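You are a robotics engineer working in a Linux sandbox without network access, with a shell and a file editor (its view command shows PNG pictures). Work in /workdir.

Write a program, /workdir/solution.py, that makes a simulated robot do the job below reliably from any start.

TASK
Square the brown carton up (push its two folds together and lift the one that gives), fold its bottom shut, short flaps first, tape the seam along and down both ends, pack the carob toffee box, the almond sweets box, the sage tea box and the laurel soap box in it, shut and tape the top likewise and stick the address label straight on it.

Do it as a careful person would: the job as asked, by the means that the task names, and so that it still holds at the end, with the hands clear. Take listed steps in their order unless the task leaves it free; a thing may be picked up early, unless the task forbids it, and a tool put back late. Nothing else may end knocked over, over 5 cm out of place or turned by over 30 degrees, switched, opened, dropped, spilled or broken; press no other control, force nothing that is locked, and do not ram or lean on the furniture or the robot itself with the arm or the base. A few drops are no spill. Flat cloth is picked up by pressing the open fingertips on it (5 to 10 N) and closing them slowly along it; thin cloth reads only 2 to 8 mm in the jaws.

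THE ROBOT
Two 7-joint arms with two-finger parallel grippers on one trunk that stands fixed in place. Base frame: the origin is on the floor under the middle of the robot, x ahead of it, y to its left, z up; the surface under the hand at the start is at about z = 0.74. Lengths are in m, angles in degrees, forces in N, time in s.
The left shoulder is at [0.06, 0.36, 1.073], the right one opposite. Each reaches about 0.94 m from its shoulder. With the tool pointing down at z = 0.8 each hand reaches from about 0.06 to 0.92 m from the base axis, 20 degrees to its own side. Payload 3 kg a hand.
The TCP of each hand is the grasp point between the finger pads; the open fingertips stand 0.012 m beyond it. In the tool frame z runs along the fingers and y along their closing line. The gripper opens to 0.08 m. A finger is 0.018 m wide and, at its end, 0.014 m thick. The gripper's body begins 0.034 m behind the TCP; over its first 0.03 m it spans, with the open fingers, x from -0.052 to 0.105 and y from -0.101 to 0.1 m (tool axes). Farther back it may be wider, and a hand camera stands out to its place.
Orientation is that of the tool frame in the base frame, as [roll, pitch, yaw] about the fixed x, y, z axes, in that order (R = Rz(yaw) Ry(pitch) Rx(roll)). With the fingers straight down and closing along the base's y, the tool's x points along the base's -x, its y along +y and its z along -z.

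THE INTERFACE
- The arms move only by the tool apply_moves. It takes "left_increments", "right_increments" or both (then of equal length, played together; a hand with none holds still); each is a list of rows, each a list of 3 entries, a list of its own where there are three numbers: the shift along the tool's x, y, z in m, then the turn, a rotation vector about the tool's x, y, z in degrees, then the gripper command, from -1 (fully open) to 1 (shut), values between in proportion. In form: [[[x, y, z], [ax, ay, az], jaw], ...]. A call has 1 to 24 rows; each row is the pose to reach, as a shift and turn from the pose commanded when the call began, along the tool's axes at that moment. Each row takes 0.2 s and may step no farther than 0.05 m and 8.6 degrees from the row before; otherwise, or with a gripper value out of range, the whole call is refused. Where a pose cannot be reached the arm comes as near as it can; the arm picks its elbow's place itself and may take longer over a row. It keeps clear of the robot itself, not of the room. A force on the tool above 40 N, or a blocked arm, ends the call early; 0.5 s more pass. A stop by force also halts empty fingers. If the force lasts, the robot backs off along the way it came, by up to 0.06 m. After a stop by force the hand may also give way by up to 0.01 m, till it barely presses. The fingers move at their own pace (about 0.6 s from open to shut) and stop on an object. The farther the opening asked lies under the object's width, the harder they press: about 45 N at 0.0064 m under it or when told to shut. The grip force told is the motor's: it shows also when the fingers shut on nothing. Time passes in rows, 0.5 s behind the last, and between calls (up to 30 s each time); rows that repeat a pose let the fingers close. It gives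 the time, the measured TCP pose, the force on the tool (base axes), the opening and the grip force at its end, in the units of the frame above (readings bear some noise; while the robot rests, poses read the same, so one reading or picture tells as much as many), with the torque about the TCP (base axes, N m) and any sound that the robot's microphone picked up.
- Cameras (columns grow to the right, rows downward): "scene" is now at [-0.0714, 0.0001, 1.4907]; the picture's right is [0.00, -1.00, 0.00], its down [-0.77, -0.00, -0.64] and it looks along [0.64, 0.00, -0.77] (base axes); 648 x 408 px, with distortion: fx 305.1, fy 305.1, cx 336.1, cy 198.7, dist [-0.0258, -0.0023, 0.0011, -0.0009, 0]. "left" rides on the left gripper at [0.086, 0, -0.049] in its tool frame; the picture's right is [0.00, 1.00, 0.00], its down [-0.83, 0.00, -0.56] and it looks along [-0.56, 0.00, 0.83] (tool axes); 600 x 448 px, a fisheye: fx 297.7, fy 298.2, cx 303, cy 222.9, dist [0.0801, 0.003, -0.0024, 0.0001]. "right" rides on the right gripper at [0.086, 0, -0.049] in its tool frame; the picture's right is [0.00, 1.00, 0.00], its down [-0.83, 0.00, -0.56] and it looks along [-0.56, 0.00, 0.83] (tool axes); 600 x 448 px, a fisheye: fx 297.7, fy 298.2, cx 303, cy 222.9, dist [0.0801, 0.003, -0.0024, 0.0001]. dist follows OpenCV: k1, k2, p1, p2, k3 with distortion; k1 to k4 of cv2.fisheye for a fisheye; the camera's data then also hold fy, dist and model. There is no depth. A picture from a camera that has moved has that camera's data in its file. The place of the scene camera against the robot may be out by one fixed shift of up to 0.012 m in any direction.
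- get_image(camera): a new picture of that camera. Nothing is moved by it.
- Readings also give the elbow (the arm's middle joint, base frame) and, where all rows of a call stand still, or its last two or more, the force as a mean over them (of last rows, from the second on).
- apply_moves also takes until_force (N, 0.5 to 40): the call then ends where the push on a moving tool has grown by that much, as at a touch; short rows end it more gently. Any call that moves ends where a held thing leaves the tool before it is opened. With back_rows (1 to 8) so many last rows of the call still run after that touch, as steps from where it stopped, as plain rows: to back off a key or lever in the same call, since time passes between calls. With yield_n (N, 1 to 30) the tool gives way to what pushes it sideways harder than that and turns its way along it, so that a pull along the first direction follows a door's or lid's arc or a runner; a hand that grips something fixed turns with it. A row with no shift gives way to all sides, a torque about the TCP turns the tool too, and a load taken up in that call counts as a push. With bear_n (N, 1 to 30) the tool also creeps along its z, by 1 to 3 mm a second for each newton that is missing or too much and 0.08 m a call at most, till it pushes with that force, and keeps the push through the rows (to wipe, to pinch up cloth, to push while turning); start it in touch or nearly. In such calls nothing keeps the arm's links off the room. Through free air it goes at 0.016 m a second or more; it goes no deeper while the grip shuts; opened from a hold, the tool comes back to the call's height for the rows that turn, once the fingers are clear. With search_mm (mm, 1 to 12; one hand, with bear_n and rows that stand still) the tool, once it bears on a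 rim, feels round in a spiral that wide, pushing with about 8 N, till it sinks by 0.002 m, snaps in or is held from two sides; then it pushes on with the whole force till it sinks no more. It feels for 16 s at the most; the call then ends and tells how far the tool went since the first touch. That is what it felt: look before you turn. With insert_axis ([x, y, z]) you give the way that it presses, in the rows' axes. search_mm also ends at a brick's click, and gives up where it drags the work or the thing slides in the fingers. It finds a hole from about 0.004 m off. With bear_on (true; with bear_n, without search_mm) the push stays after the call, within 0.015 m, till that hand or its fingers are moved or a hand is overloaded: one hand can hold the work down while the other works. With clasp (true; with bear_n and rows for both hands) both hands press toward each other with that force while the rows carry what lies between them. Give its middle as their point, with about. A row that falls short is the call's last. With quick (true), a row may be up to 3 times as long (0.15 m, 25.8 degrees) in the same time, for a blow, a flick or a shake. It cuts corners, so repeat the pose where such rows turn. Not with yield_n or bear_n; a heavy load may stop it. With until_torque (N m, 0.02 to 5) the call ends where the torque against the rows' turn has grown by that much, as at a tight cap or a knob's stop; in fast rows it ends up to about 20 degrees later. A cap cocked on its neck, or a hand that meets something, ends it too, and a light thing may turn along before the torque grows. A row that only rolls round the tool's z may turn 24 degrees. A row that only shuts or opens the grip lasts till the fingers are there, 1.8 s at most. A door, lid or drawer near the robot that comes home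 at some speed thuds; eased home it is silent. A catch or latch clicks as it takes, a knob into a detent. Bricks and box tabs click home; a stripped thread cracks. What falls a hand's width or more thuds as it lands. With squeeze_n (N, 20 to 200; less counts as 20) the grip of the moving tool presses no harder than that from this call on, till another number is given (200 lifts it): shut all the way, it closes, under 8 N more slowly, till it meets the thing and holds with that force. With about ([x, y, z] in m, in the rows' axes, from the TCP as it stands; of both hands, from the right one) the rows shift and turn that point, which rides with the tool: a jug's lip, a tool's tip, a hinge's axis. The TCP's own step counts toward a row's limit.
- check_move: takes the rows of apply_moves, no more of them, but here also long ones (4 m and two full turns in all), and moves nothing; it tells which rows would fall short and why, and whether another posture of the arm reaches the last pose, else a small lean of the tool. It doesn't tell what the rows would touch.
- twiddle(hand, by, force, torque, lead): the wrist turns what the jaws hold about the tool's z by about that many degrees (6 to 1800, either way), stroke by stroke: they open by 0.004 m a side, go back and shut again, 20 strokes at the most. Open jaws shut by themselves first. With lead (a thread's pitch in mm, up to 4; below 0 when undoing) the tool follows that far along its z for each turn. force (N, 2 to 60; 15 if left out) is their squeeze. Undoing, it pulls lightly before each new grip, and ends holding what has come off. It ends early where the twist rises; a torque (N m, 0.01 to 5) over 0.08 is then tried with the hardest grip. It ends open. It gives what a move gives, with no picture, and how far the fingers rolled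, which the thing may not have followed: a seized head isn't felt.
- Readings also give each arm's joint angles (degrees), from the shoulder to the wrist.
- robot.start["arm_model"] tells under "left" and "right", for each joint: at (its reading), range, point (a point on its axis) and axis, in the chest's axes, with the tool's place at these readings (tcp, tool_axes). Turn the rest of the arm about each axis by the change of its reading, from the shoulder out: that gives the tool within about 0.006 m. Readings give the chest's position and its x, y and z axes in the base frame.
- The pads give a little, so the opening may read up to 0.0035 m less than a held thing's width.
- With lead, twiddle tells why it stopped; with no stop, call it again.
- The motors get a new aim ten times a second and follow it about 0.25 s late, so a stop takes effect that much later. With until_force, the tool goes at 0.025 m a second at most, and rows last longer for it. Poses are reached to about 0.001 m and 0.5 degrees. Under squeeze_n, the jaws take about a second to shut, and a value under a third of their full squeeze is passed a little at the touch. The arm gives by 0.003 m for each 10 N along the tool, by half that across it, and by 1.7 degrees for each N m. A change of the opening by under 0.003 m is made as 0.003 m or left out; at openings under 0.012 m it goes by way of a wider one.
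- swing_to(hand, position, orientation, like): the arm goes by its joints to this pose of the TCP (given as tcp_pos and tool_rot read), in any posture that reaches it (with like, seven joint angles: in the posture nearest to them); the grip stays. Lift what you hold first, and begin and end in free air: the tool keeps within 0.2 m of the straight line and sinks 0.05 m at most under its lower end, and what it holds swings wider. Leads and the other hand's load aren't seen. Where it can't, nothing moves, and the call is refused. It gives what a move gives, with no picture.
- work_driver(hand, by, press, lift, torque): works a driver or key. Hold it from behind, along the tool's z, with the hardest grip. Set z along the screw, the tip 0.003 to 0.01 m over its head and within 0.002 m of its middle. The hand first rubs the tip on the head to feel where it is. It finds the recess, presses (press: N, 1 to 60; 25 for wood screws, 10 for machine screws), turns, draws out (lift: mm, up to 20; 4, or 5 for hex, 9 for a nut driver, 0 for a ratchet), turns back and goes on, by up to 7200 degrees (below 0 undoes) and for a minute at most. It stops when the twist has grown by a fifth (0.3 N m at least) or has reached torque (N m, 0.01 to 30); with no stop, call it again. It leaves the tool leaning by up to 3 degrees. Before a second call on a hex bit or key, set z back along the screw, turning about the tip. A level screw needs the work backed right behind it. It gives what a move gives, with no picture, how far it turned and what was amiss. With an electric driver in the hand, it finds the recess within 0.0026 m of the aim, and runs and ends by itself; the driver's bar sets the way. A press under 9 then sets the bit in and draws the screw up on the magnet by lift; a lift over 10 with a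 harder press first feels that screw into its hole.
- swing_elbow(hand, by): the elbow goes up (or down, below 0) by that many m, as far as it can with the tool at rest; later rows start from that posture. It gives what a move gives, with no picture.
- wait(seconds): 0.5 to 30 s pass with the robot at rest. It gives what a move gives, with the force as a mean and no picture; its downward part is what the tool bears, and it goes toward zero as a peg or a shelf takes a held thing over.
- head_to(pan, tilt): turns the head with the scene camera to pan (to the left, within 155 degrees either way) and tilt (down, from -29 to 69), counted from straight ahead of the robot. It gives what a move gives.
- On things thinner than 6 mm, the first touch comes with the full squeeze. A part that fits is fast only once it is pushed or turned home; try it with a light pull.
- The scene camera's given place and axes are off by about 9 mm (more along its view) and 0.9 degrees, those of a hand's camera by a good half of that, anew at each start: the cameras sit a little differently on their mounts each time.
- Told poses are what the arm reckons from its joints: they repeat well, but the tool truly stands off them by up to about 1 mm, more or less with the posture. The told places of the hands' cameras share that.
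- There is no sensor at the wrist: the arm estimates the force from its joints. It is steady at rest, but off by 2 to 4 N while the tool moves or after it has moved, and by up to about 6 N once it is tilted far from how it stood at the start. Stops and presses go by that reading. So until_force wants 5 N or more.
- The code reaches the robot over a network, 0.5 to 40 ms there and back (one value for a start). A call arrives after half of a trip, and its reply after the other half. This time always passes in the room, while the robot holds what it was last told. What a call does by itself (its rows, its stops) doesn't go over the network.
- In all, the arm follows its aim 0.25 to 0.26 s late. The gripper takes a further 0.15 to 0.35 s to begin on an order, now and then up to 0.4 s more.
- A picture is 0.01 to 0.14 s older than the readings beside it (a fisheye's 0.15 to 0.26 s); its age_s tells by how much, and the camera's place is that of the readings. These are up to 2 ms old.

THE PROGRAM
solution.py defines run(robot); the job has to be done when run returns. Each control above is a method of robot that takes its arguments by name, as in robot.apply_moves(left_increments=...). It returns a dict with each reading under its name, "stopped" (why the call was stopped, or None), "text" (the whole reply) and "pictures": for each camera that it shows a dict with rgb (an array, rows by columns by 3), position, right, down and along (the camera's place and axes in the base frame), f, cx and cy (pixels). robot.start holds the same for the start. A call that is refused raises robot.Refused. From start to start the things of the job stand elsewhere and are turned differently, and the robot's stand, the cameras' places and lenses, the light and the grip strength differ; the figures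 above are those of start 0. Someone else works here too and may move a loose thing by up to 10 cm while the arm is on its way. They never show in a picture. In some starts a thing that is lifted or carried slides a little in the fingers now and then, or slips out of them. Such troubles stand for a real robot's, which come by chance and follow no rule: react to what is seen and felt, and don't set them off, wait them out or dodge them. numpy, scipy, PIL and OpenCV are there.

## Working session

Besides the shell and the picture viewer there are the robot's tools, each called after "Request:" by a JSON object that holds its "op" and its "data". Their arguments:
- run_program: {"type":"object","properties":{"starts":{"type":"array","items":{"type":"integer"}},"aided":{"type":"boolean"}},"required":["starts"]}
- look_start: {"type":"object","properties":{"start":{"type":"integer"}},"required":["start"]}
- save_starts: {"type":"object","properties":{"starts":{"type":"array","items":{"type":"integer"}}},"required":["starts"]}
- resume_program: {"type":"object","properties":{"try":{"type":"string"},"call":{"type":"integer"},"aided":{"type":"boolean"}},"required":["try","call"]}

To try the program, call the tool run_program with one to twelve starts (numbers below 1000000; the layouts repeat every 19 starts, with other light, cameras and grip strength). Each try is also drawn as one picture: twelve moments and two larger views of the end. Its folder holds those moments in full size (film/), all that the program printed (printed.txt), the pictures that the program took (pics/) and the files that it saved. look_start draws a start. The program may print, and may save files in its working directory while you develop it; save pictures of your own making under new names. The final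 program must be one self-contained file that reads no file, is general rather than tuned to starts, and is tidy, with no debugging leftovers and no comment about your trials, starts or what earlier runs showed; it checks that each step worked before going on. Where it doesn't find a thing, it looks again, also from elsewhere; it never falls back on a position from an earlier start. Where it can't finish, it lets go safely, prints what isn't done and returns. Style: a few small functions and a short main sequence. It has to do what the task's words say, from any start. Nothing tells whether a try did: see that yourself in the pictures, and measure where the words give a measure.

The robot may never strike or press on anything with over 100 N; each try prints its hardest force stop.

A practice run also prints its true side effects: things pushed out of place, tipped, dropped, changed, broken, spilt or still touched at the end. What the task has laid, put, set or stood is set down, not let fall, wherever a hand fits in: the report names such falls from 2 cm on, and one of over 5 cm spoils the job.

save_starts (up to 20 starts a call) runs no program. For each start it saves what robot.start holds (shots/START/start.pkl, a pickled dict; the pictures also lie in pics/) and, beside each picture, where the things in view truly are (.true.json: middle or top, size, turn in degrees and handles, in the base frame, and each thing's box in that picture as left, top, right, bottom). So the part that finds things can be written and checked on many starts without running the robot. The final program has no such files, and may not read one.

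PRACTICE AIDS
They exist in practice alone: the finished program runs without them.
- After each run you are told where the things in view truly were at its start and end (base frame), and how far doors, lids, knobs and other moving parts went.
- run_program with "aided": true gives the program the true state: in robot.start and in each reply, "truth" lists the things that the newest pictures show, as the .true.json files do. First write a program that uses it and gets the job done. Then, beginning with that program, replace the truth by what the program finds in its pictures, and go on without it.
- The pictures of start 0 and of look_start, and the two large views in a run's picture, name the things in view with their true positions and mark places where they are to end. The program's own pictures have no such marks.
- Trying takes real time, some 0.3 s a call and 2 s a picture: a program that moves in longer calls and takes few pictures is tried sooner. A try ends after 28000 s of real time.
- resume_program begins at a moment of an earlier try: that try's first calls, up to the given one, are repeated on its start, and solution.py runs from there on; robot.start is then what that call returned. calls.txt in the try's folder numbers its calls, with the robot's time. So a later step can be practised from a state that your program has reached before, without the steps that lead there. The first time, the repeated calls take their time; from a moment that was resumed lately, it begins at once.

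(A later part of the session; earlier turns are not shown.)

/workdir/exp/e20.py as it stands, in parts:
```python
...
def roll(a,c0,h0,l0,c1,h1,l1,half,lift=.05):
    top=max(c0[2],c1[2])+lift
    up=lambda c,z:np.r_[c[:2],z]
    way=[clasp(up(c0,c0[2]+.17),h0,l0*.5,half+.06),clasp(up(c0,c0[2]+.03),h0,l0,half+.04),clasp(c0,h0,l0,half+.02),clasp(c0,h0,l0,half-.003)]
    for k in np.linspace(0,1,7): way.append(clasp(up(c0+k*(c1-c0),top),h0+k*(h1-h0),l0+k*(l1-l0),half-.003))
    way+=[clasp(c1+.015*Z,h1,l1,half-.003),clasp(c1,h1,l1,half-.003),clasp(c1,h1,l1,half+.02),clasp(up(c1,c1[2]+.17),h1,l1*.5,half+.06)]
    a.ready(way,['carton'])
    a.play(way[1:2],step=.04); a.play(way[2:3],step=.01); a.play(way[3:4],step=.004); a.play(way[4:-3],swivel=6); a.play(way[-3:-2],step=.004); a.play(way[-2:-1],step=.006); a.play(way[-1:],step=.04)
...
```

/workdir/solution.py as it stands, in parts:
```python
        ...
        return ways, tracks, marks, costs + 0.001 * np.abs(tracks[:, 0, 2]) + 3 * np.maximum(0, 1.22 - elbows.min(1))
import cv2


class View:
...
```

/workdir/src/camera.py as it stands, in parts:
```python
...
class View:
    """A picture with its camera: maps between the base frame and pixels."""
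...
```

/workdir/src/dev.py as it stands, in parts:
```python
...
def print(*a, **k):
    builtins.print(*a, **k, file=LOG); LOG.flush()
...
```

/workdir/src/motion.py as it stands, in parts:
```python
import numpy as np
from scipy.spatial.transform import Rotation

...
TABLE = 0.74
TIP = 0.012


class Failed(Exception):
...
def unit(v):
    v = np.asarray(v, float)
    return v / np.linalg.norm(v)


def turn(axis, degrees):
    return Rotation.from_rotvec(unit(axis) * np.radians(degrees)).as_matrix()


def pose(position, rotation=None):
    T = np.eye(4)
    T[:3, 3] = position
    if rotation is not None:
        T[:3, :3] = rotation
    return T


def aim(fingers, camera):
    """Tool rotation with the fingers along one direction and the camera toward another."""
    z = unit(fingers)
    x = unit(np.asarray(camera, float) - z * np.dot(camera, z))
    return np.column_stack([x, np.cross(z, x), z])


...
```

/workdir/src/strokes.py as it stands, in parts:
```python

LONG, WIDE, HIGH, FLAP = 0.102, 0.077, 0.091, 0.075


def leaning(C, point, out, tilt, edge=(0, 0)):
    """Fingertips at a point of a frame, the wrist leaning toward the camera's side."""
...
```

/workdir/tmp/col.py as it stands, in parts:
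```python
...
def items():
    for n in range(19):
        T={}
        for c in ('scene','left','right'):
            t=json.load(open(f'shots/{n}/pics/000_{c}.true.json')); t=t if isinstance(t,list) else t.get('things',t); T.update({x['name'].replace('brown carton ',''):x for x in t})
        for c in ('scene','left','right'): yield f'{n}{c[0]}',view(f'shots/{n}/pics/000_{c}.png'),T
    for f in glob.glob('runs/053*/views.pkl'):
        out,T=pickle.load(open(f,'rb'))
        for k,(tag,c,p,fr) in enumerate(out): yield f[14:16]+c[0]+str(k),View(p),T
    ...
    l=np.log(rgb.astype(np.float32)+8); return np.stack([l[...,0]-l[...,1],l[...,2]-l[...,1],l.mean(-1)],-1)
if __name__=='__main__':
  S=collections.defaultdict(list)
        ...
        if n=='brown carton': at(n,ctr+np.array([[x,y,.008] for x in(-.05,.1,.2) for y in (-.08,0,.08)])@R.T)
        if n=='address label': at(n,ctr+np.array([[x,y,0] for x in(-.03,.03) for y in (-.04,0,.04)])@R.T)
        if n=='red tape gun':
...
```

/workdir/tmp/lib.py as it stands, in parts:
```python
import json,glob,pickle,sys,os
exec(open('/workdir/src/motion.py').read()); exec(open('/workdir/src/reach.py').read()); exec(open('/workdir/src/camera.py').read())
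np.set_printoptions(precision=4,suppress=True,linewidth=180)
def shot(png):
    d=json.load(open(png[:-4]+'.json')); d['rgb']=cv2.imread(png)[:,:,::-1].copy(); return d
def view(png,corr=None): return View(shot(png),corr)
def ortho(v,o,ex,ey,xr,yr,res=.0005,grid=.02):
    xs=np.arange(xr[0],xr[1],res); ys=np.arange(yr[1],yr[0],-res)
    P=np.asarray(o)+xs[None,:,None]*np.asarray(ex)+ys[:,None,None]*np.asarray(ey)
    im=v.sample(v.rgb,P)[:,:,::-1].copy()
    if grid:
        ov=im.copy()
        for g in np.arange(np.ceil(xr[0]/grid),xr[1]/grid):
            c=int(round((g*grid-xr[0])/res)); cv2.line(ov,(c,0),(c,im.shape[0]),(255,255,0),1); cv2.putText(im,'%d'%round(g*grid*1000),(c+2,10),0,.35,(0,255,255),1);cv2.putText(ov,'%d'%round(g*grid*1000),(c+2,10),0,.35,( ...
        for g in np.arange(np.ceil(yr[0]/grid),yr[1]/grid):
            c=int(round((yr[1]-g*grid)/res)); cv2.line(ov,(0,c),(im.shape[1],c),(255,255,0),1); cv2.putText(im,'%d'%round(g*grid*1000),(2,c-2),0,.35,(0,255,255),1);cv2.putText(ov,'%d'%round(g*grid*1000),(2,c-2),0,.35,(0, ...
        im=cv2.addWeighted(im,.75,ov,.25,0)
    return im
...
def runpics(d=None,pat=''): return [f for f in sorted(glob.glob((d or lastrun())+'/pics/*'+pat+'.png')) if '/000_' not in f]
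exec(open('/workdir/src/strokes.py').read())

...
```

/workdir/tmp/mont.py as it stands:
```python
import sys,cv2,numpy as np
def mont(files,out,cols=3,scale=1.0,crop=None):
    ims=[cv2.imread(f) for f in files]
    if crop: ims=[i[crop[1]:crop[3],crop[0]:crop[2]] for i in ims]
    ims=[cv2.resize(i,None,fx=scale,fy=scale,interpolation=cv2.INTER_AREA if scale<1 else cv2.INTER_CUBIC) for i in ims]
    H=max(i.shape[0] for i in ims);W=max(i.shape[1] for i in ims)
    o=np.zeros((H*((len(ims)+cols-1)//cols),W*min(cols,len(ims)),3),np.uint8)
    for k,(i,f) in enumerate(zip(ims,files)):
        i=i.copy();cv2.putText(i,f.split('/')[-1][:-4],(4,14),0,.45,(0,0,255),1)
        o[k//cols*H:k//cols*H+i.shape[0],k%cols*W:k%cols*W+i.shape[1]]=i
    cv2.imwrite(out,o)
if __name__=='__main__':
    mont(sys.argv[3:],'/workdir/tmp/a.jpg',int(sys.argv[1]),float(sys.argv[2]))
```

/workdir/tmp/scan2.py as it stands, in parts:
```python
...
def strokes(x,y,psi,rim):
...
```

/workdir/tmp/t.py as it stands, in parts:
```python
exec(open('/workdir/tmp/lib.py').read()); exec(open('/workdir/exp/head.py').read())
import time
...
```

View /workdir/tmp/a.jpg

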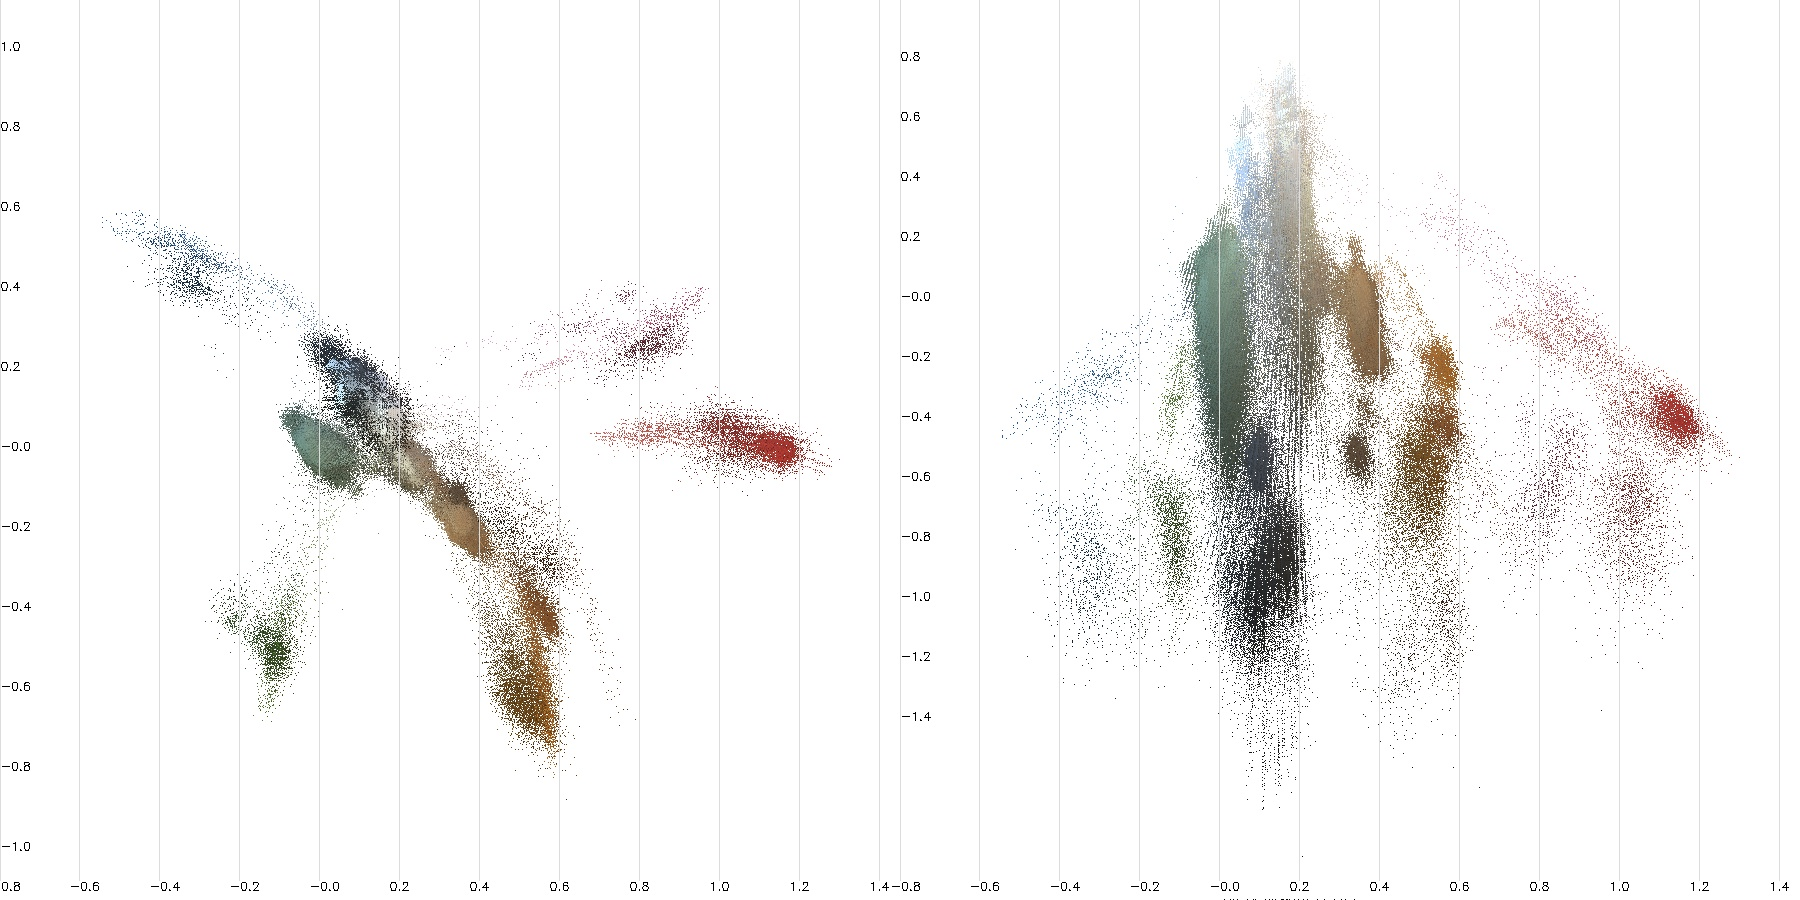

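```bash
cd /workdir && cat > tmp/o1.py <<'E'
exec(open('tmp/lib.py').read())
out,T=pickle.load(open('runs/053_start3/views.pkl','rb'))
ims=[]
for k in (1,2):
    v=View(out[k][2]); ims.append(ortho(v,[.405,-.25,.75],-Y,X,(-.19,.19),(-.135,.135),.0004,.02))
cv2.imwrite('tmp/a.jpg',np.hstack(ims))
for f in glob.glob('runs/053*/views.pkl'):
    out,T=pickle.load(open(f,'rb')); row={}
    for tag,c,p,fr in out:
        l=np.log(p['rgb'].astype(np.float32)+8); r=l[...,0]-l[...,1]; b=l[...,2]-l[...,1]; g=(r+b<-.15)&(r<.05)
        row.setdefault(c,[]).append('%.2f %.2f %.2f'%(np.median(r[g]),np.median(b[g]),np.median(l[g])))
    print(row['left'][:7],row['scene'])
print({k:v for k,v in out[1][2].items() if k!='rgb'})
E
python3 tmp/o1.py
```

```text
['-0.18 -0.06 4.93', '-0.17 -0.06 5.02', '-0.19 -0.06 4.96', '-0.18 -0.04 5.00', '-0.20 -0.03 4.91', '-0.19 -0.05 4.94', '-0.21 -0.03 5.02'] ['-0.21 -0.08 4.86', '-0.21 -0.08 4.62']
['-0.12 -0.13 4.73', '-0.11 -0.13 4.91', '-0.12 -0.14 4.75', '-0.12 -0.14 4.63', '-0.13 -0.12 4.76', '-0.11 -0.13 4.61', '-0.12 -0.14 4.66'] ['-0.17 -0.13 4.73', '-0.17 -0.13 4.70']
['-0.10 -0.16 4.63', '-0.09 -0.16 4.74', '-0.10 -0.16 4.64', '-0.10 -0.14 4.54', '-0.11 -0.13 4.76', '-0.11 -0.15 4.62', '-0.13 -0.13 4.77'] ['-0.15 -0.16 4.67', '-0.15 -0.16 4.66']
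['-0.20 -0.09 4.88', '-0.19 -0.09 4.84', '-0.20 -0.09 4.84', '-0.20 -0.08 4.80', '-0.22 -0.06 4.95', '-0.20 -0.09 4.79', '-0.22 -0.06 4.93'] ['-0.21 -0.07 4.78', '-0.21 -0.07 4.74']
{'position': array([0.4204, 0.0929, 1.1084]), 'right': array([ 1.    , -0.0011, -0.0017]), 'down': array([-0.    , -0.8258,  0.5641]), 'along': array([-0.002 , -0.5641, -0.8258]), 'f': 297.7, 'cx': 303.0, 'cy': 222.9, 'fy': 298.2, 'dist': array([ 0.0801,  0.003 , -0.0024,  0.0001]), 'model': 'fisheye', 'age_s': 0.234}
```

View /workdir/tmp/a.jpg

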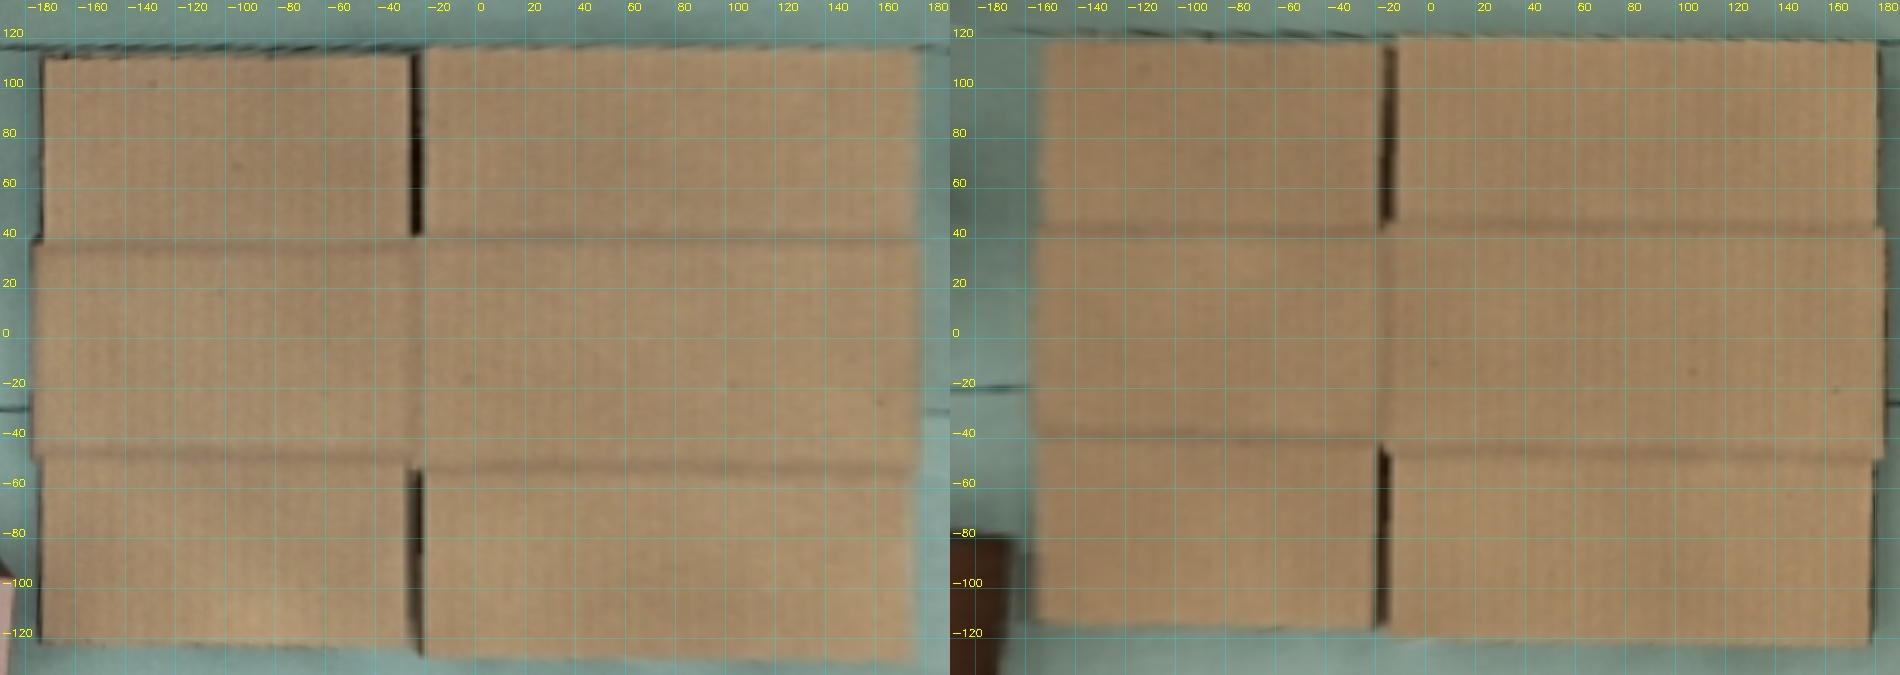

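```bash
cd /workdir && ls runs/02[3-9]*/pics/*.png runs/03*/pics/*.png runs/04[6-9]*/pics/*.png | grep -v /000_ | grep -v scene | tr '\n' ' ' | cut -c1-900; python3 tmp/mont.py 3 1 runs/046*/pics/237_left.png $(ls runs/048*/pics/*left.png | tail -1) $(ls runs/049*/pics/*right.png | grep -v 000_| head -1)
```

```text
runs/024_start4/pics/118_left.png runs/025_start4/pics/120_left.png runs/026_start4/pics/121_left.png runs/026_start4/pics/135_left.png runs/034_start4/pics/007_left.png runs/034_start4/pics/010_left.png runs/034_start4/pics/015_left.png runs/038_start4/pics/146_right.png runs/038_start4/pics/159_right.png runs/038_start4/pics/161_left.png runs/039_start4/pics/164_left.png runs/046_start4/pics/237_left.png runs/049_start4/pics/315_right.png runs/049_start4/pics/368_left.png ls: cannot access 'runs/048*/pics/*left.png': No such file or directory
```

View /workdir/tmp/a.jpg

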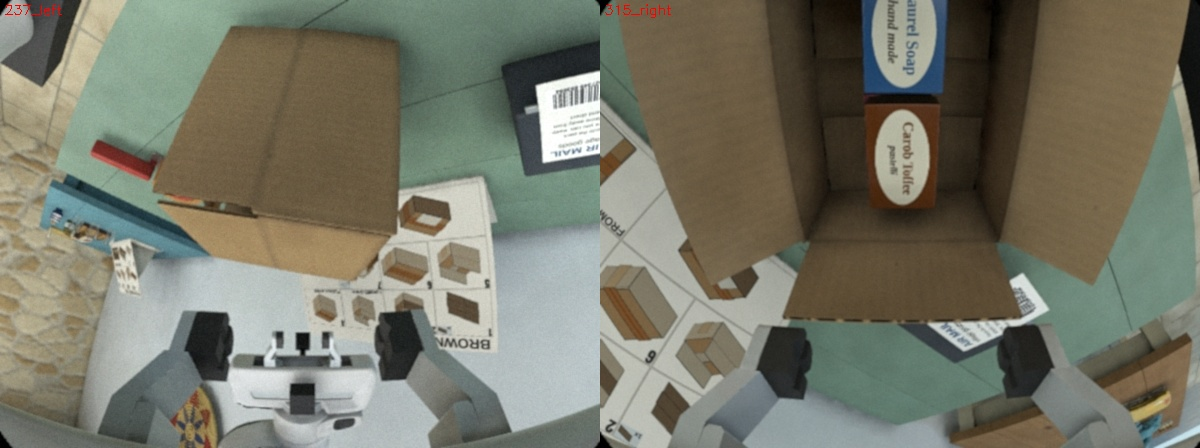

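```bash
cd /workdir && cat > src/camera.py <<'E'


HUES = [("table", 0, 0), ("grey", 0.15, 0.08), ("grey", 0.07, 0.2), ("grey", 0.2, -0.04), ("card", 0.36, -0.2), ("orange", 0.54, -0.62),
        ("red", 1.1, 0.02), ("red", 0.8, 0.03), ("carob toffee box", 0.57, -0.28), ("almond sweets box", 0.75, 0.25),
        ("laurel soap box", -0.27, 0.42), ("sage tea box", -0.1, -0.45)]


def nudge(values):
    return pose(values[:3], Rotation.from_rotvec(values[3:]).as_matrix())


class View:
    """A picture with its camera; colours are told by how they differ from the table's green."""

    def __init__(self, shot, camera):
        axes = np.column_stack([shot["right"], shot["down"], shot["along"]])
        self.camera = camera
        self.told = self.pose = pose(shot["position"], Rotation.from_matrix(axes).as_matrix())
        self.lens = np.array([[shot["f"], 0, shot["cx"]], [0, shot.get("fy", shot["f"]), shot["cy"]], [0, 0, 1]], float)
        self.dist = np.array(shot.get("dist", [0] * 5), float)
        self.model = cv2.fisheye if shot.get("model") == "fisheye" else cv2
        self.rgb = cv2.GaussianBlur(np.asarray(shot["rgb"], np.float32), (0, 0), 0.6)
        logs = np.log(self.rgb + 8)
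        hue = logs[..., ::2] - logs[..., 1:2]
        green = (hue.sum(-1) < -0.15) & (hue[..., 0] < 0.04) & (hue[..., 1] < 0.06)
        self.green = np.median(logs[green], 0) if green.any() else logs.mean((0, 1))
        self.light = (logs - self.green).min(-1)
        hue = hue - (self.green[::2] - self.green[1])
        self.kinds = np.argmin([np.hypot(hue[..., 0] - r, hue[..., 1] - b) for _, r, b in HUES], 0)

    def mask(self, *names):
        return np.array([name in names for name, _, _ in HUES], np.uint8)[self.kinds]

    def pixels(self, points):
        local = (np.asarray(points, float) - self.pose[:3, 3]) @ self.pose[:3, :3]
        local[..., 2] = np.maximum(local[..., 2], 0.45 * np.linalg.norm(local[..., :2], axis=-1))
        flat = self.model.projectPoints(local.reshape(-1, 1, 3), np.zeros(3), np.zeros(3), self.lens, self.dist)[0]
        return flat.reshape(*local.shape[:-1], 2).astype(np.float32)

    def rays(self, pixels):
        """Directions of pixels in the camera's axes."""
        flat = self.model.undistortPoints(np.asarray(pixels, float).reshape(-1, 1, 2), self.lens, self.dist).reshape(-1, 2)
        rays = np.column_stack([flat, np.ones(len(flat))])
        return rays / np.linalg.norm(rays, axis=1, keepdims=True)

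    def at_height(self, rays, z):
        """Where rays meet a level plane."""
        rays, eye = rays @ self.pose[:3, :3].T, self.pose[:3, 3]
        return eye + rays * ((z - eye[2]) / np.minimum(rays[:, 2:], -0.05))

    def sample(self, image, points):
        """Values of an image at points of the base frame; 0 where they are out of view."""
        px = np.atleast_3d(self.pixels(points).T).T
        return cv2.remap(image, px, None, cv2.INTER_NEAREST).reshape(np.shape(points)[:-1])

    def outline(self, mask):
        """Rays, finer than a pixel, along which the table meets a masked thing."""
        table = cv2.medianBlur(self.mask("table"), 3)
        rows, columns = np.nonzero(table > cv2.erode(table, np.ones((3, 3))))
        soft = cv2.GaussianBlur(table.astype(np.float32), (0, 0), 2)
        normal = np.column_stack([g[rows, columns] for g in np.gradient(soft)[::-1]])
        normal /= np.linalg.norm(normal, axis=1, keepdims=True) + 1e-9
        px = (np.column_stack([columns, rows])[:, None] + np.linspace(-5, 3, 17)[:, None] * normal[:, None]).astype(np.float32)[:30000]
        others = np.exp(self.green + [[0.36, 0, -0.2], [0.15, 0, 0.08]]) - 8
        across = np.cross(*others).astype(np.float32)
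        profile = cv2.remap(self.rgb @ across / (across @ (np.exp(self.green) - 8)), px, None, cv2.INTER_LINEAR)[:, 4:]
        level = profile[:, -2:].mean(1, keepdims=True)
        good = cv2.remap(mask, px[:, :4], None, cv2.INTER_NEAREST).any(1) & (level[:, 0] > 0.4) & (profile[:, 0] < 0.3 * level[:, 0])
        share = np.clip(profile / np.maximum(level, 0.1), -0.2, 1.2).sum(1, keepdims=True)
        found = (px[:, -1] + normal[:30000] * (0.25 - 0.5 * share))[good]
        return self.rays(found[::1 + len(found) // 400]) if len(found) else np.zeros((0, 3))

    def blobs(self, mask, z):
        """Level pose, length and width of each whole patch of a mask, taken to lie at a height."""
        found = []
        for rim in cv2.findContours(mask, cv2.RETR_EXTERNAL, cv2.CHAIN_APPROX_NONE)[0]:
            if len(rim) < 20 or rim.min() < 2 or (rim.max(0) > np.array(mask.shape[::-1]) - 3).any():
                continue
            m = cv2.moments(cv2.convexHull((self.at_height(self.rays(rim), z)[:, :2] * 1000).astype(np.float32)))
            if m["m00"] > 200:
                spreads, axes = np.linalg.eigh(np.array([[m["mu20"], m["mu11"]], [m["mu11"], m["mu02"]]]) / m["m00"])
                middle = np.array([m["m10"], m["m01"]]) / m["m00"] / 1000
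                found.append((level(*middle, z, bearing(axes[:, 1])), *(0.004 * np.sqrt(np.abs(spreads[::-1])))))
        return found


def silhouette_misses(solids, eye, rays):
    """By how many pixels each ray passes outside a set of convex solids."""
    rays, misses = rays @ eye[:3, :3].T, []
    for corners in solids - eye[:3, 3]:
        flat = corners[:, :2] / np.maximum(-corners[:, 2:], 0.01)
        ring = corners[cv2.convexHull(flat.astype(np.float32), returnPoints=False)[:, 0]]
        normals = np.cross(ring, np.roll(ring, -1, 0))
        misses.append((rays @ (normals / np.linalg.norm(normals, axis=1, keepdims=True)).T).max(1))
    return 300 * np.min(misses, 0)


def fit(misses, guess, spread, scales=(12, 3, 1)):
    """Values near a guess that make most misses small; also the share of misses that are."""
    values = np.array(guess, float)
    for scale in scales:
        for _ in range(5):
            now = misses(values)
            slopes = np.column_stack([(misses(values + 0.01 * s) - now) / 0.01 for s in np.diag(spread)])
            weighted = slopes.T / (scale ** 2 + now ** 2) / 4
            values -= spread * np.linalg.solve(weighted @ slopes + np.eye(len(values)), weighted @ now + (values - guess) / spread)
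    return values, np.sum(np.abs(misses(values)) < 2) / max(len(now), 100)


CORNERS = np.array([[i, j, k] for i in (0, 1) for j in (0, 1) for k in (0, 1)])


def panels(T, square, upper=(0, 0, 0, 0), lower=0):
    """Corners of the carton's walls and flaps, about the middle of its tube; flaps count from the side -y on, leftward."""
    sides = np.array([0.2 * X, 0.15 * turn(Z, square) @ X])
    start, solids = -sides.sum(0) / 2, []
    for k, side in enumerate([*sides, *-sides]):
        along, half = unit(side), 0.0455 - 0.004 * (k % 2)
        out = np.array([along[1], -along[0], 0])
        solids.append(start - 0.002 * along - half * Z + CORNERS @ [side + 0.004 * along, CARD * out, 2 * half * Z])
        for up, angle in ((Z, np.radians(upper[k])), (-Z, np.radians(lower))):
            way, face = up * np.cos(angle) - out * np.sin(angle), out * np.cos(angle) + up * np.sin(angle)
            solids.append(start + 0.002 * along + half * up + CORNERS @ [side - 0.004 * along, CARD * face, FLAP * way])
        start = start + side
    return np.array(solids) @ T[:3, :3].T + T[:3, 3]


def lying(x, y, yaw, square):
    """The carton's panels while it lies on a long wall, whose middle and heading are given."""
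    middle = 0.075 * np.array([np.cos(np.radians(square)), 0, np.sin(np.radians(square))])
    return panels(level(x, y, TABLE + CARD, yaw) @ pose(middle, turn(X, 90)), square)
E
python3 - <<'E'
s=open('/workdir/src/motion.py').read()
s=s.replace("import numpy as np\n","import cv2\nimport numpy as np\n")
s=s.replace("TIP = 0.012\n","TIP = 0.012\nLONG, WIDE, HIGH, FLAP, CARD = 0.102, 0.077, 0.091, 0.075, 0.004\n")
s=s.replace('''def aim(fingers''','''def level(x, y, z, yaw):
    return pose([x, y, z], turn(Z, yaw))


def bearing(v):
    return np.degrees(np.arctan2(v[1], v[0]))


def aim(fingers''')
open('/workdir/src/motion.py','w').write(s)
s=open('/workdir/src/strokes.py').read().replace("LONG, WIDE, HIGH, FLAP = 0.102, 0.077, 0.091, 0.075\n\n\n","")
open('/workdir/src/strokes.py','w').write(s)
s=open('/workdir/tmp/lib.py').read()
s=s.replace("def view(png,corr=None): return View(shot(png),corr)","def view(png): return View(shot(png),png[:-4].split('_')[-1])")
s=s.replace("im=v.sample(v.rgb,P)[:,:,::-1].copy()","im=cv2.remap(v.rgb,v.pixels(P),None,cv2.INTER_LINEAR).astype(np.uint8)[:,:,::-1].copy()")
open('/workdir/tmp/lib.py','w').write(s)
E
cat > tmp/cal.py <<'E'
exec(open('tmp/lib.py').read())
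import time
def calibrate(views,guess):
    cams=('left','right','scene'); edges=[v.outline(v.mask('card')) for v in views]
    def misses(p):
        S=lying(*p[:3],2); N={c:nudge(p[3+6*k:9+6*k]) for k,c in enumerate(cams)}
        return np.concatenate([silhouette_misses(S,v.told@N[v.camera],e) for v,e in zip(views,edges)])
    sp=np.r_[.05,.05,10,np.tile(np.repeat([.004,.008],3),2),np.repeat([.01,.012],3)]
    p,sh=fit(misses,np.r_[guess,np.zeros(18)],sp)
    N={c:nudge(p[3+6*k:9+6*k]) for k,c in enumerate(cams)}
    return p,sh,N,misses(p),edges
if __name__=='__main__':
  for f in sorted(glob.glob('runs/053*/views.pkl')):
    out,T=pickle.load(open(f,'rb')); t=T['brown carton']; t0=time.time()
    vs=[View(p,c) for tag,c,p,fr in out]; cal=[v for v,o in zip(vs,out) if o[0] in('flat','survey')]
    p,sh,N,m,edges=calibrate(cal,[t['centre'][0]+.02,t['centre'][1]-.02,t['yaw']+5])
    print(f[5:16],'err',((p[:2]-t['centre'][:2])*1000).round(1),round(p[2]-t['yaw'],2),'share %.2f'%sh,'med|m| %.2f mean %.2f'%(np.median(abs(m)),np.median(m)),len(m),'%.1fs'%(time.time()-t0))
    print('   ',*[np.r_[p[3+6*k:6+6*k]*1000,np.degrees(p[6+6*k:9+6*k])].round(1) for k in range(3)])
    for v,o in zip(vs,out):
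        v.pose=v.told@N[v.camera]; row=[]
        for n,b in T.items():
            if n.endswith('box') or n=='address label':
                z=b['centre'][2]+b['size'][2]/2; w=((v.light>.2)&(v.mask('table')==0)).astype(np.uint8)
                for P,l,wd in v.blobs(w,z):
                    e=P[:2,3]-b['centre'][:2]
                    if np.hypot(*e)<.015 and l>.04: row.append('%s(%.1f %.1f %.0f|%.0f %.0f)'%(n[:2],*(e*1000),(bearing(P[:,0])-b['yaw']-90*(n[:2]=='ad')+90)%180-90,l*1000,wd*1000))
        if o[0]!='flat' or f[14]=='9': print('  ',o[0][:5],o[1][0],*row)
E
python3 tmp/cal.py
```

```text
053_start14 err [0.6 0.9] 0.67 share 0.70 med|m| 0.43 mean 0.20 2508 3.1s
    [ 2.  -4.3 -4.4 -0.8  0.3  0.1] [-0.6 -3.4  6.1 -0.5  0.1 -0. ] [-5.6  1.9  4.2 -0.4 -0.2 -0.1]
   surve s ca(-1.1 0.3 -0|70 37) al(-1.8 0.1 0|70 39) sa(-1.5 0.3 1|59 35) la(-1.0 0.5 -0|66 37) ad(-1.2 1.2 0|132 88)
   carob l ca(2.9 2.0 -0|72 38) al(2.2 1.4 0|73 40)
   almon l ca(3.7 2.8 -1|71 38) al(3.7 1.7 -1|72 39) la(4.1 0.4 -1|68 38)
   sage  l ca(1.5 -4.9 0|71 38) al(1.1 -7.2 -1|72 40) sa(-0.1 -4.6 0|62 36) la(0.2 -6.6 -2|64 39) ad(-0.3 -3.6 4|133 103)
   laure l al(-0.9 3.2 -1|71 39) sa(-2.2 2.0 0|62 37) la(-1.0 2.3 -1|67 38)
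   label l sa(1.5 2.7 -1|63 37) la(2.2 1.9 -1|67 38) ad(1.8 1.5 -1|134 90)
   gun r
   gun r
053_start16 err [0.  0.5] -0.35 share 0.72 med|m| 0.49 mean 0.27 2539 3.1s
    [ 1.9  3.6  8.5  0.2 -0.7 -0.7] [-4.3 -3.9  2.4 -0.4 -0.1  0.3] [ 5.2 -9.8 27.4  0.6 -0.1  0.1]
   surve s ca(2.5 -3.0 1|69 36) al(4.4 -3.7 -3|69 39) sa(1.6 -3.5 -2|60 34) la(2.3 -3.3 -3|63 37) ad(4.9 -4.9 0|131 87)
   carob l ca(-1.3 3.3 -0|71 38) al(-1.0 1.3 1|70 39) sa(-0.0 2.3 -0|63 36) la(-0.5 2.2 0|68 38) ad(-0.0 1.3 -1|133 87)
   almon l ca(2.0 -0.5 -4|68 38) al(3.2 -2.7 -1|71 39) la(1.5 -2.2 -1|66 38)
   sage  l ca(-4.1 -1.4 -6|75 44) sa(-3.1 -2.1 -1|63 37) la(-2.0 -1.1 -0|68 38)
   laure l ca(-2.9 0.9 0|71 38) al(-2.3 -0.1 -1|73 40) sa(-3.6 0.4 -0|62 36) la(-3.5 0.6 -0|67 38)
   label l al(-2.9 2.0 -1|73 40) ad(-2.6 2.2 0|134 89)
   gun r
   gun r
053_start3/ err [-0.   3.1] 0.22 share 0.71 med|m| 0.79 mean 0.36 2452 2.9s
    [ 9.3 -4.5 -0.  -0.3 -0.5 -0.5] [ 0.9  4.2  3.5 -0.9 -0.1 -1.2] [-1.5 -6.6  1.1 -0.5  0.7  0.4]
   surve s ca(0.6 1.6 0|69 36) al(-1.4 0.6 -0|68 38) sa(-0.9 2.4 -1|59 34) la(-3.1 1.9 -1|65 36) ad(-2.1 3.1 1|128 85)
   carob l ca(5.8 -5.0 -1|69 37) al(7.1 -9.3 -0|72 38)
   almon l ca(0.3 9.6 -0|70 38) al(0.6 7.8 -1|69 38) sa(-13.2 4.9 -3|49 11) la(-8.8 5.3 1|63 36)
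   sage  l ca(4.6 7.4 -0|69 37) sa(-0.3 6.0 -1|61 35) ad(-4.2 4.4 -1|128 85)
   laure l al(6.8 8.8 -2|70 39) sa(2.8 12.7 -2|61 36) la(2.8 8.6 -1|65 37)
   label l sa(0.5 -3.9 0|60 35) la(-0.2 -7.0 -1|66 37) ad(-2.1 -5.2 1|130 86)
   gun r
   gun r
053_start9/ err [1.7 2.2] 0.3 share 0.67 med|m| 0.68 mean 0.39 2404 2.8s
    [-3.1  3.3  2.9 -0.1  0.1 -0.1] [ 0.5 -4.7  4.2 -0.4 -0.2 -0.4] [-2.2 -1.5 16.8 -0.7  0.3  0.5]
   surve s ca(-0.8 0.7 0|68 36) al(-1.4 -0.7 -1|70 38) sa(-2.3 1.9 0|60 34) la(-2.2 -0.5 2|66 36) ad(-4.0 1.4 -0|130 86)
   flat l sa(1.1 1.8 -0|63 36)
   flat r ca(1.1 3.3 -2|75 43) al(0.9 9.8 -1|93 56) sa(1.5 3.4 1|59 33) la(1.4 8.5 -4|81 48) ad(0.7 8.1 -0|132 98)
   flat l ca(2.0 1.9 -0|70 38) al(4.1 3.3 1|73 40) sa(2.1 1.1 -0|63 37)
   flat r ca(2.6 4.1 0|69 35) al(4.2 8.4 -5|79 47) sa(3.0 3.1 -2|60 34) ad(5.1 8.6 -1|133 94)
   flat l ca(-3.2 2.2 1|71 37) sa(-1.7 4.2 -0|62 36) la(-3.2 5.0 0|68 39)
   flat r ca(-3.0 0.3 -1|73 38) al(-7.0 -3.0 6|68 28) sa(-2.6 2.0 1|62 35) ad(-5.8 3.7 -0|128 103)
   flat s ca(-0.8 0.7 0|68 36) al(-1.4 -0.6 -1|69 38) la(-2.4 -0.7 1|66 37)
   carob l ca(1.0 -1.2 1|72 38) la(3.4 1.8 -0|69 39)
   almon l ca(-1.7 -0.2 1|70 37) al(-0.8 -1.3 0|72 40) la(-0.2 -1.2 -0|67 38)
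   sage  l ca(-3.8 2.9 1|73 39) sa(0.8 2.8 0|64 37) la(0.5 0.6 1|59 42) ad(0.4 6.3 1|132 104)
   laure l ca(-3.2 -0.1 3|71 39) al(-2.0 -0.5 0|74 41) sa(-0.3 -2.9 -1|62 36) la(-0.3 -1.3 0|68 39)
   label l sa(-2.0 1.2 -0|62 35) la(-3.0 -0.6 1|67 38) ad(-1.6 0.7 0|133 89)
   gun r
   gun r sa(0.6 -7.5 -2|60 31)
```

```bash
cd /workdir && cat > tmp/cal2.py <<'E'
exec(open('tmp/lib.py').read())
cams=('left','right','scene')
SZ={'ca':(.071,.038),'al':(.072,.0395),'sa':(.0625,.036),'la':(.067,.038),'ad':(.132,.088)}
def marks(v,T):
    w=((v.light>.2)&(v.mask('table')==0)).astype(np.uint8); out=[]
    for n,b in T.items():
        if n.endswith('box') or n=='address label':
            z=b['centre'][2]+b['size'][2]/2
            for P,l,wd in v.blobs(w,z):
                if np.hypot(*(P[:2,3]-b['centre'][:2]))<.035 and abs(l/SZ[n[:2]][0]-1)<.09 and abs(wd/SZ[n[:2]][1]-1)<.09: out.append((n,z,unit((P[:3,3]-v.told[:3,3])@v.told[:3,:3])))
    return out
def bundle(vs,T,fixed=False):
    obs=[(v,*m) for v in vs for m in marks(v,T)]; names=sorted({o[1] for o in obs})
    def misses(p):
        N={c:nudge(p[6*k:6+6*k]) for k,c in enumerate(cams)}; r=[]
        for v,n,z,ray in obs:
            E=v.told@N[v.camera]; k=18+2*names.index(n); r.append(1500*(unit((np.r_[p[k:k+2],z]-E[:3,3])@E[:3,:3])-ray))
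        return np.concatenate(r)
    sp=np.r_[np.tile(np.repeat([.004,.008],3),2),np.repeat([.01,.012],3),[.0003 if fixed else .05]*2*len(names)]
    g=np.r_[np.zeros(18),np.concatenate([T[n]['centre'][:2] for n in names])]
    p,sh=fit(misses,g,sp,(30,3,1)); m=misses(p)
    return p,(p-g)[18:],m,{c:nudge(p[6*k:6+6*k]) for k,c in enumerate(cams)},len(obs)
def show(p): return ' '.join(str(np.r_[p[6*k:3+6*k]*1000,np.degrees(p[3+6*k:6+6*k])].round(1)) for k in range(3))
if __name__=='__main__':
  for f in sorted(glob.glob('runs/053*/views.pkl')):
    out,T=pickle.load(open(f,'rb')); vs=[View(p,c) for tag,c,p,fr in out]; print(f)
    for sel,fx in ((vs[:7],False),(vs,False),(vs,True)):
        p,e,m,N,n=bundle(sel,T,fx); print(n,'rms px %.2f'%(np.median(abs(m))/5*1.5),show(p),(e*1000).round(0).astype(int))
E
python3 tmp/cal2.py
```

```text
runs/053_start14/views.pkl
22 rms px 0.08 [ 2.9  0.4 -3.7 -0.1  0.2 -0.1] [-0.2 -0.3  4.  -0.   0.1  0.1] [-4.9  2.9  2.  -0.3 -0.3 -0.1] [-1  2 -2  1 -1  1 -1  2 -1  1]
41 rms px 0.17 [ 4.6 -0.6 -3.4 -0.3  0.   0.2] [-0.1  0.1  5.2 -0.   0.   0.3] [-6.7  3.5  5.3 -0.2 -0.1  0.2] [1 0 0 1 1 1 2 0 0 1]
41 rms px 0.20 [ 3.9 -0.1 -2.2 -0.2  0.1  0.1] [-0.4 -0.2  5.6 -0.   0.   0.2] [-5.6  1.1  4.4 -0.4 -0.1  0.1] [0 0 0 0 0 0 0 0 0 0]
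runs/053_start16/views.pkl
26 rms px 0.11 [-1.2  0.1  2.8 -0.3 -0.3 -0.7] [-2.7 -0.8 -4.3 -0.1 -0.3  0.4] [-1.8 -8.7  9.1  0.6  0.1 -0.1] [-2  3  0  4  0  4  0  3  1  3]
47 rms px 0.14 [-2.1  0.2  7.2 -0.2 -0.1 -0.9] [-3.  -0.9 -0.5 -0.2 -0.3  0.2] [-0.6 -9.5 12.4  0.6  0.2 -0.5] [ 1  1 -1  0  0  0  0  0  0  0]
47 rms px 0.14 [-2.   0.6  7.5 -0.2 -0.2 -0.8] [-2.6 -1.1 -0.9 -0.2 -0.3  0.3] [-1.8 -9.3 16.3  0.6  0.2 -0.4] [0 0 0 0 0 0 0 0 0 0]
runs/053_start3/views.pkl
19 rms px 0.21 [ 3.   2.  -1.2 -0.   0.1 -0.2] [ 0.3  2.8  1.2 -0.5 -0.2 -0.3] [ 4.2  0.5 -1.2 -0.   0.6  0.3] [-2  0 -2 -3 -1 -2 -4 -1 -2 -2]
37 rms px 0.26 [ 4.2  2.4 -3.   0.1  0.  -0.2] [-0.8  2.7 -0.7 -0.5 -0.1 -0.1] [ 3.8 -1.3 -6.2 -0.1  0.6  0.6] [ 1  1 -1  1 -1 -1 -1  1  0  0]
37 rms px 0.33 [ 4.6  2.9 -2.4  0.2 -0.1  0. ] [-0.3  3.3  1.1 -0.5 -0.2 -0.3] [ 2.9 -1.5 -1.  -0.1  0.6  0.8] [0 0 0 0 0 0 0 0 0 0]
runs/053_start9/views.pkl
19 rms px 0.12 [-1.8  3.3  1.8 -0.3 -0.2 -0. ] [-0.1 -2.4 -2.1  0.1 -0.2 -0.3] [ 1.2  2.4 -1.7 -0.3  0.2  0.4] [ 2  5  3  5 -2  1 -1  3  1  1]
37 rms px 0.11 [-0.9 -0.7  4.  -0.7 -0.2 -0.3] [ 0.2 -2.   0.1  0.1 -0.2 -0.4] [-0.7  0.6  6.2 -0.5  0.3  0.7] [-1  1 -1  1 -1  0 -1  1 -1  1]
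37 rms px 0.22 [-1.   0.7  5.3 -0.5 -0.2 -0.5] [-0.  -1.8  1.   0.1 -0.2 -0.3] [-0.9  0.8  8.5 -0.4  0.4  0.7] [0 0 0 0 0 0 0 0 0 0]
```

```bash
cd /workdir && cat > tmp/cal3.py <<'E'
exec(open('tmp/cal2.py').read().split("if __name__")[0])
ims=[]
for f in sorted(glob.glob('runs/053*/views.pkl')):
    out,T=pickle.load(open(f,'rb')); vs=[View(p,c) for tag,c,p,fr in out]; t=T['brown carton']
    p,e,m,N,n=bundle(vs,T,True); row=[]
    for v in vs: v.pose=v.told@N[v.camera]
    for k in (0,1,2,3,4,5,6):
        v=vs[k]; E=v.outline(v.mask('card'))
        q,sh=fit(lambda p:silhouette_misses(lying(*p,2),v.pose,E),[*t['centre'][:2],t['yaw']],np.array([.05,.05,10]))
        mm=silhouette_misses(lying(*q,2),v.pose,E)
        row.append('%s(%.1f %.1f %.1f|%.2f)'%(v.camera[0],*((q[:2]-t['centre'][:2])*1000),q[2]-t['yaw'],np.median(mm)))
        if k==1:
            F=level(*t['centre'][:2],.75,t['yaw']); im=ortho(v,F[:3,3]+.075*F[:3,0],F[:3,0],F[:3,1],(-.2,.2),(-.14,.14),.0005,0)
            P=(v.at_height(E,.75)-F[:3,3])@F[:3,:3]; m0=silhouette_misses(lying(*t['centre'][:2],t['yaw'],2),v.pose,E)
            for pt,r in zip(P,m0): cv2.circle(im,(int((pt[0]+.125)*2000),int((.14-pt[1])*2000)),2,(int(np.clip(-r*200,0,255)),255 if abs(r)<.5 else 0,int(np.clip(r*200,0,255))),-1)
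            ims.append(im)
    print(*row)
cv2.imwrite('tmp/a.jpg',np.vstack([np.hstack(ims[:2]),np.hstack(ims[2:])]))
E
python3 tmp/cal3.py
```

```text
s(0.8 0.7 0.5|0.09) l(1.3 0.6 0.5|0.23) r(1.5 1.3 0.4|-0.07) l(0.9 1.5 0.9|0.08) r(-0.0 -0.8 0.1|0.20) l(0.7 0.5 0.4|0.00) r(0.6 0.6 0.6|0.03)
s(-1.6 0.1 0.0|0.83) l(0.4 1.0 0.0|0.62) r(-1.5 0.8 -0.4|0.32) l(1.2 0.3 0.1|0.88) r(0.1 -0.9 -0.5|0.80) l(0.4 0.8 -0.1|0.45) r(-1.3 0.7 -0.3|0.30)
s(-0.8 1.2 -0.1|0.32) l(-0.4 -1.4 -0.3|0.92) r(3.1 0.2 -0.6|0.33) l(1.3 -1.2 -0.3|0.68) r(-3.4 -1.0 -0.7|0.41) l(-0.8 -0.7 0.2|0.34) r(7.2 2.6 -0.5|0.21)
s(2.2 -0.7 -0.0|0.66) l(1.6 -0.1 0.6|0.64) r(3.2 1.3 -0.1|0.65) l(0.5 1.0 0.2|0.73) r(0.0 0.8 -0.4|0.53) l(0.0 0.5 1.1|0.49) r(3.5 -1.1 0.6|0.31)
```

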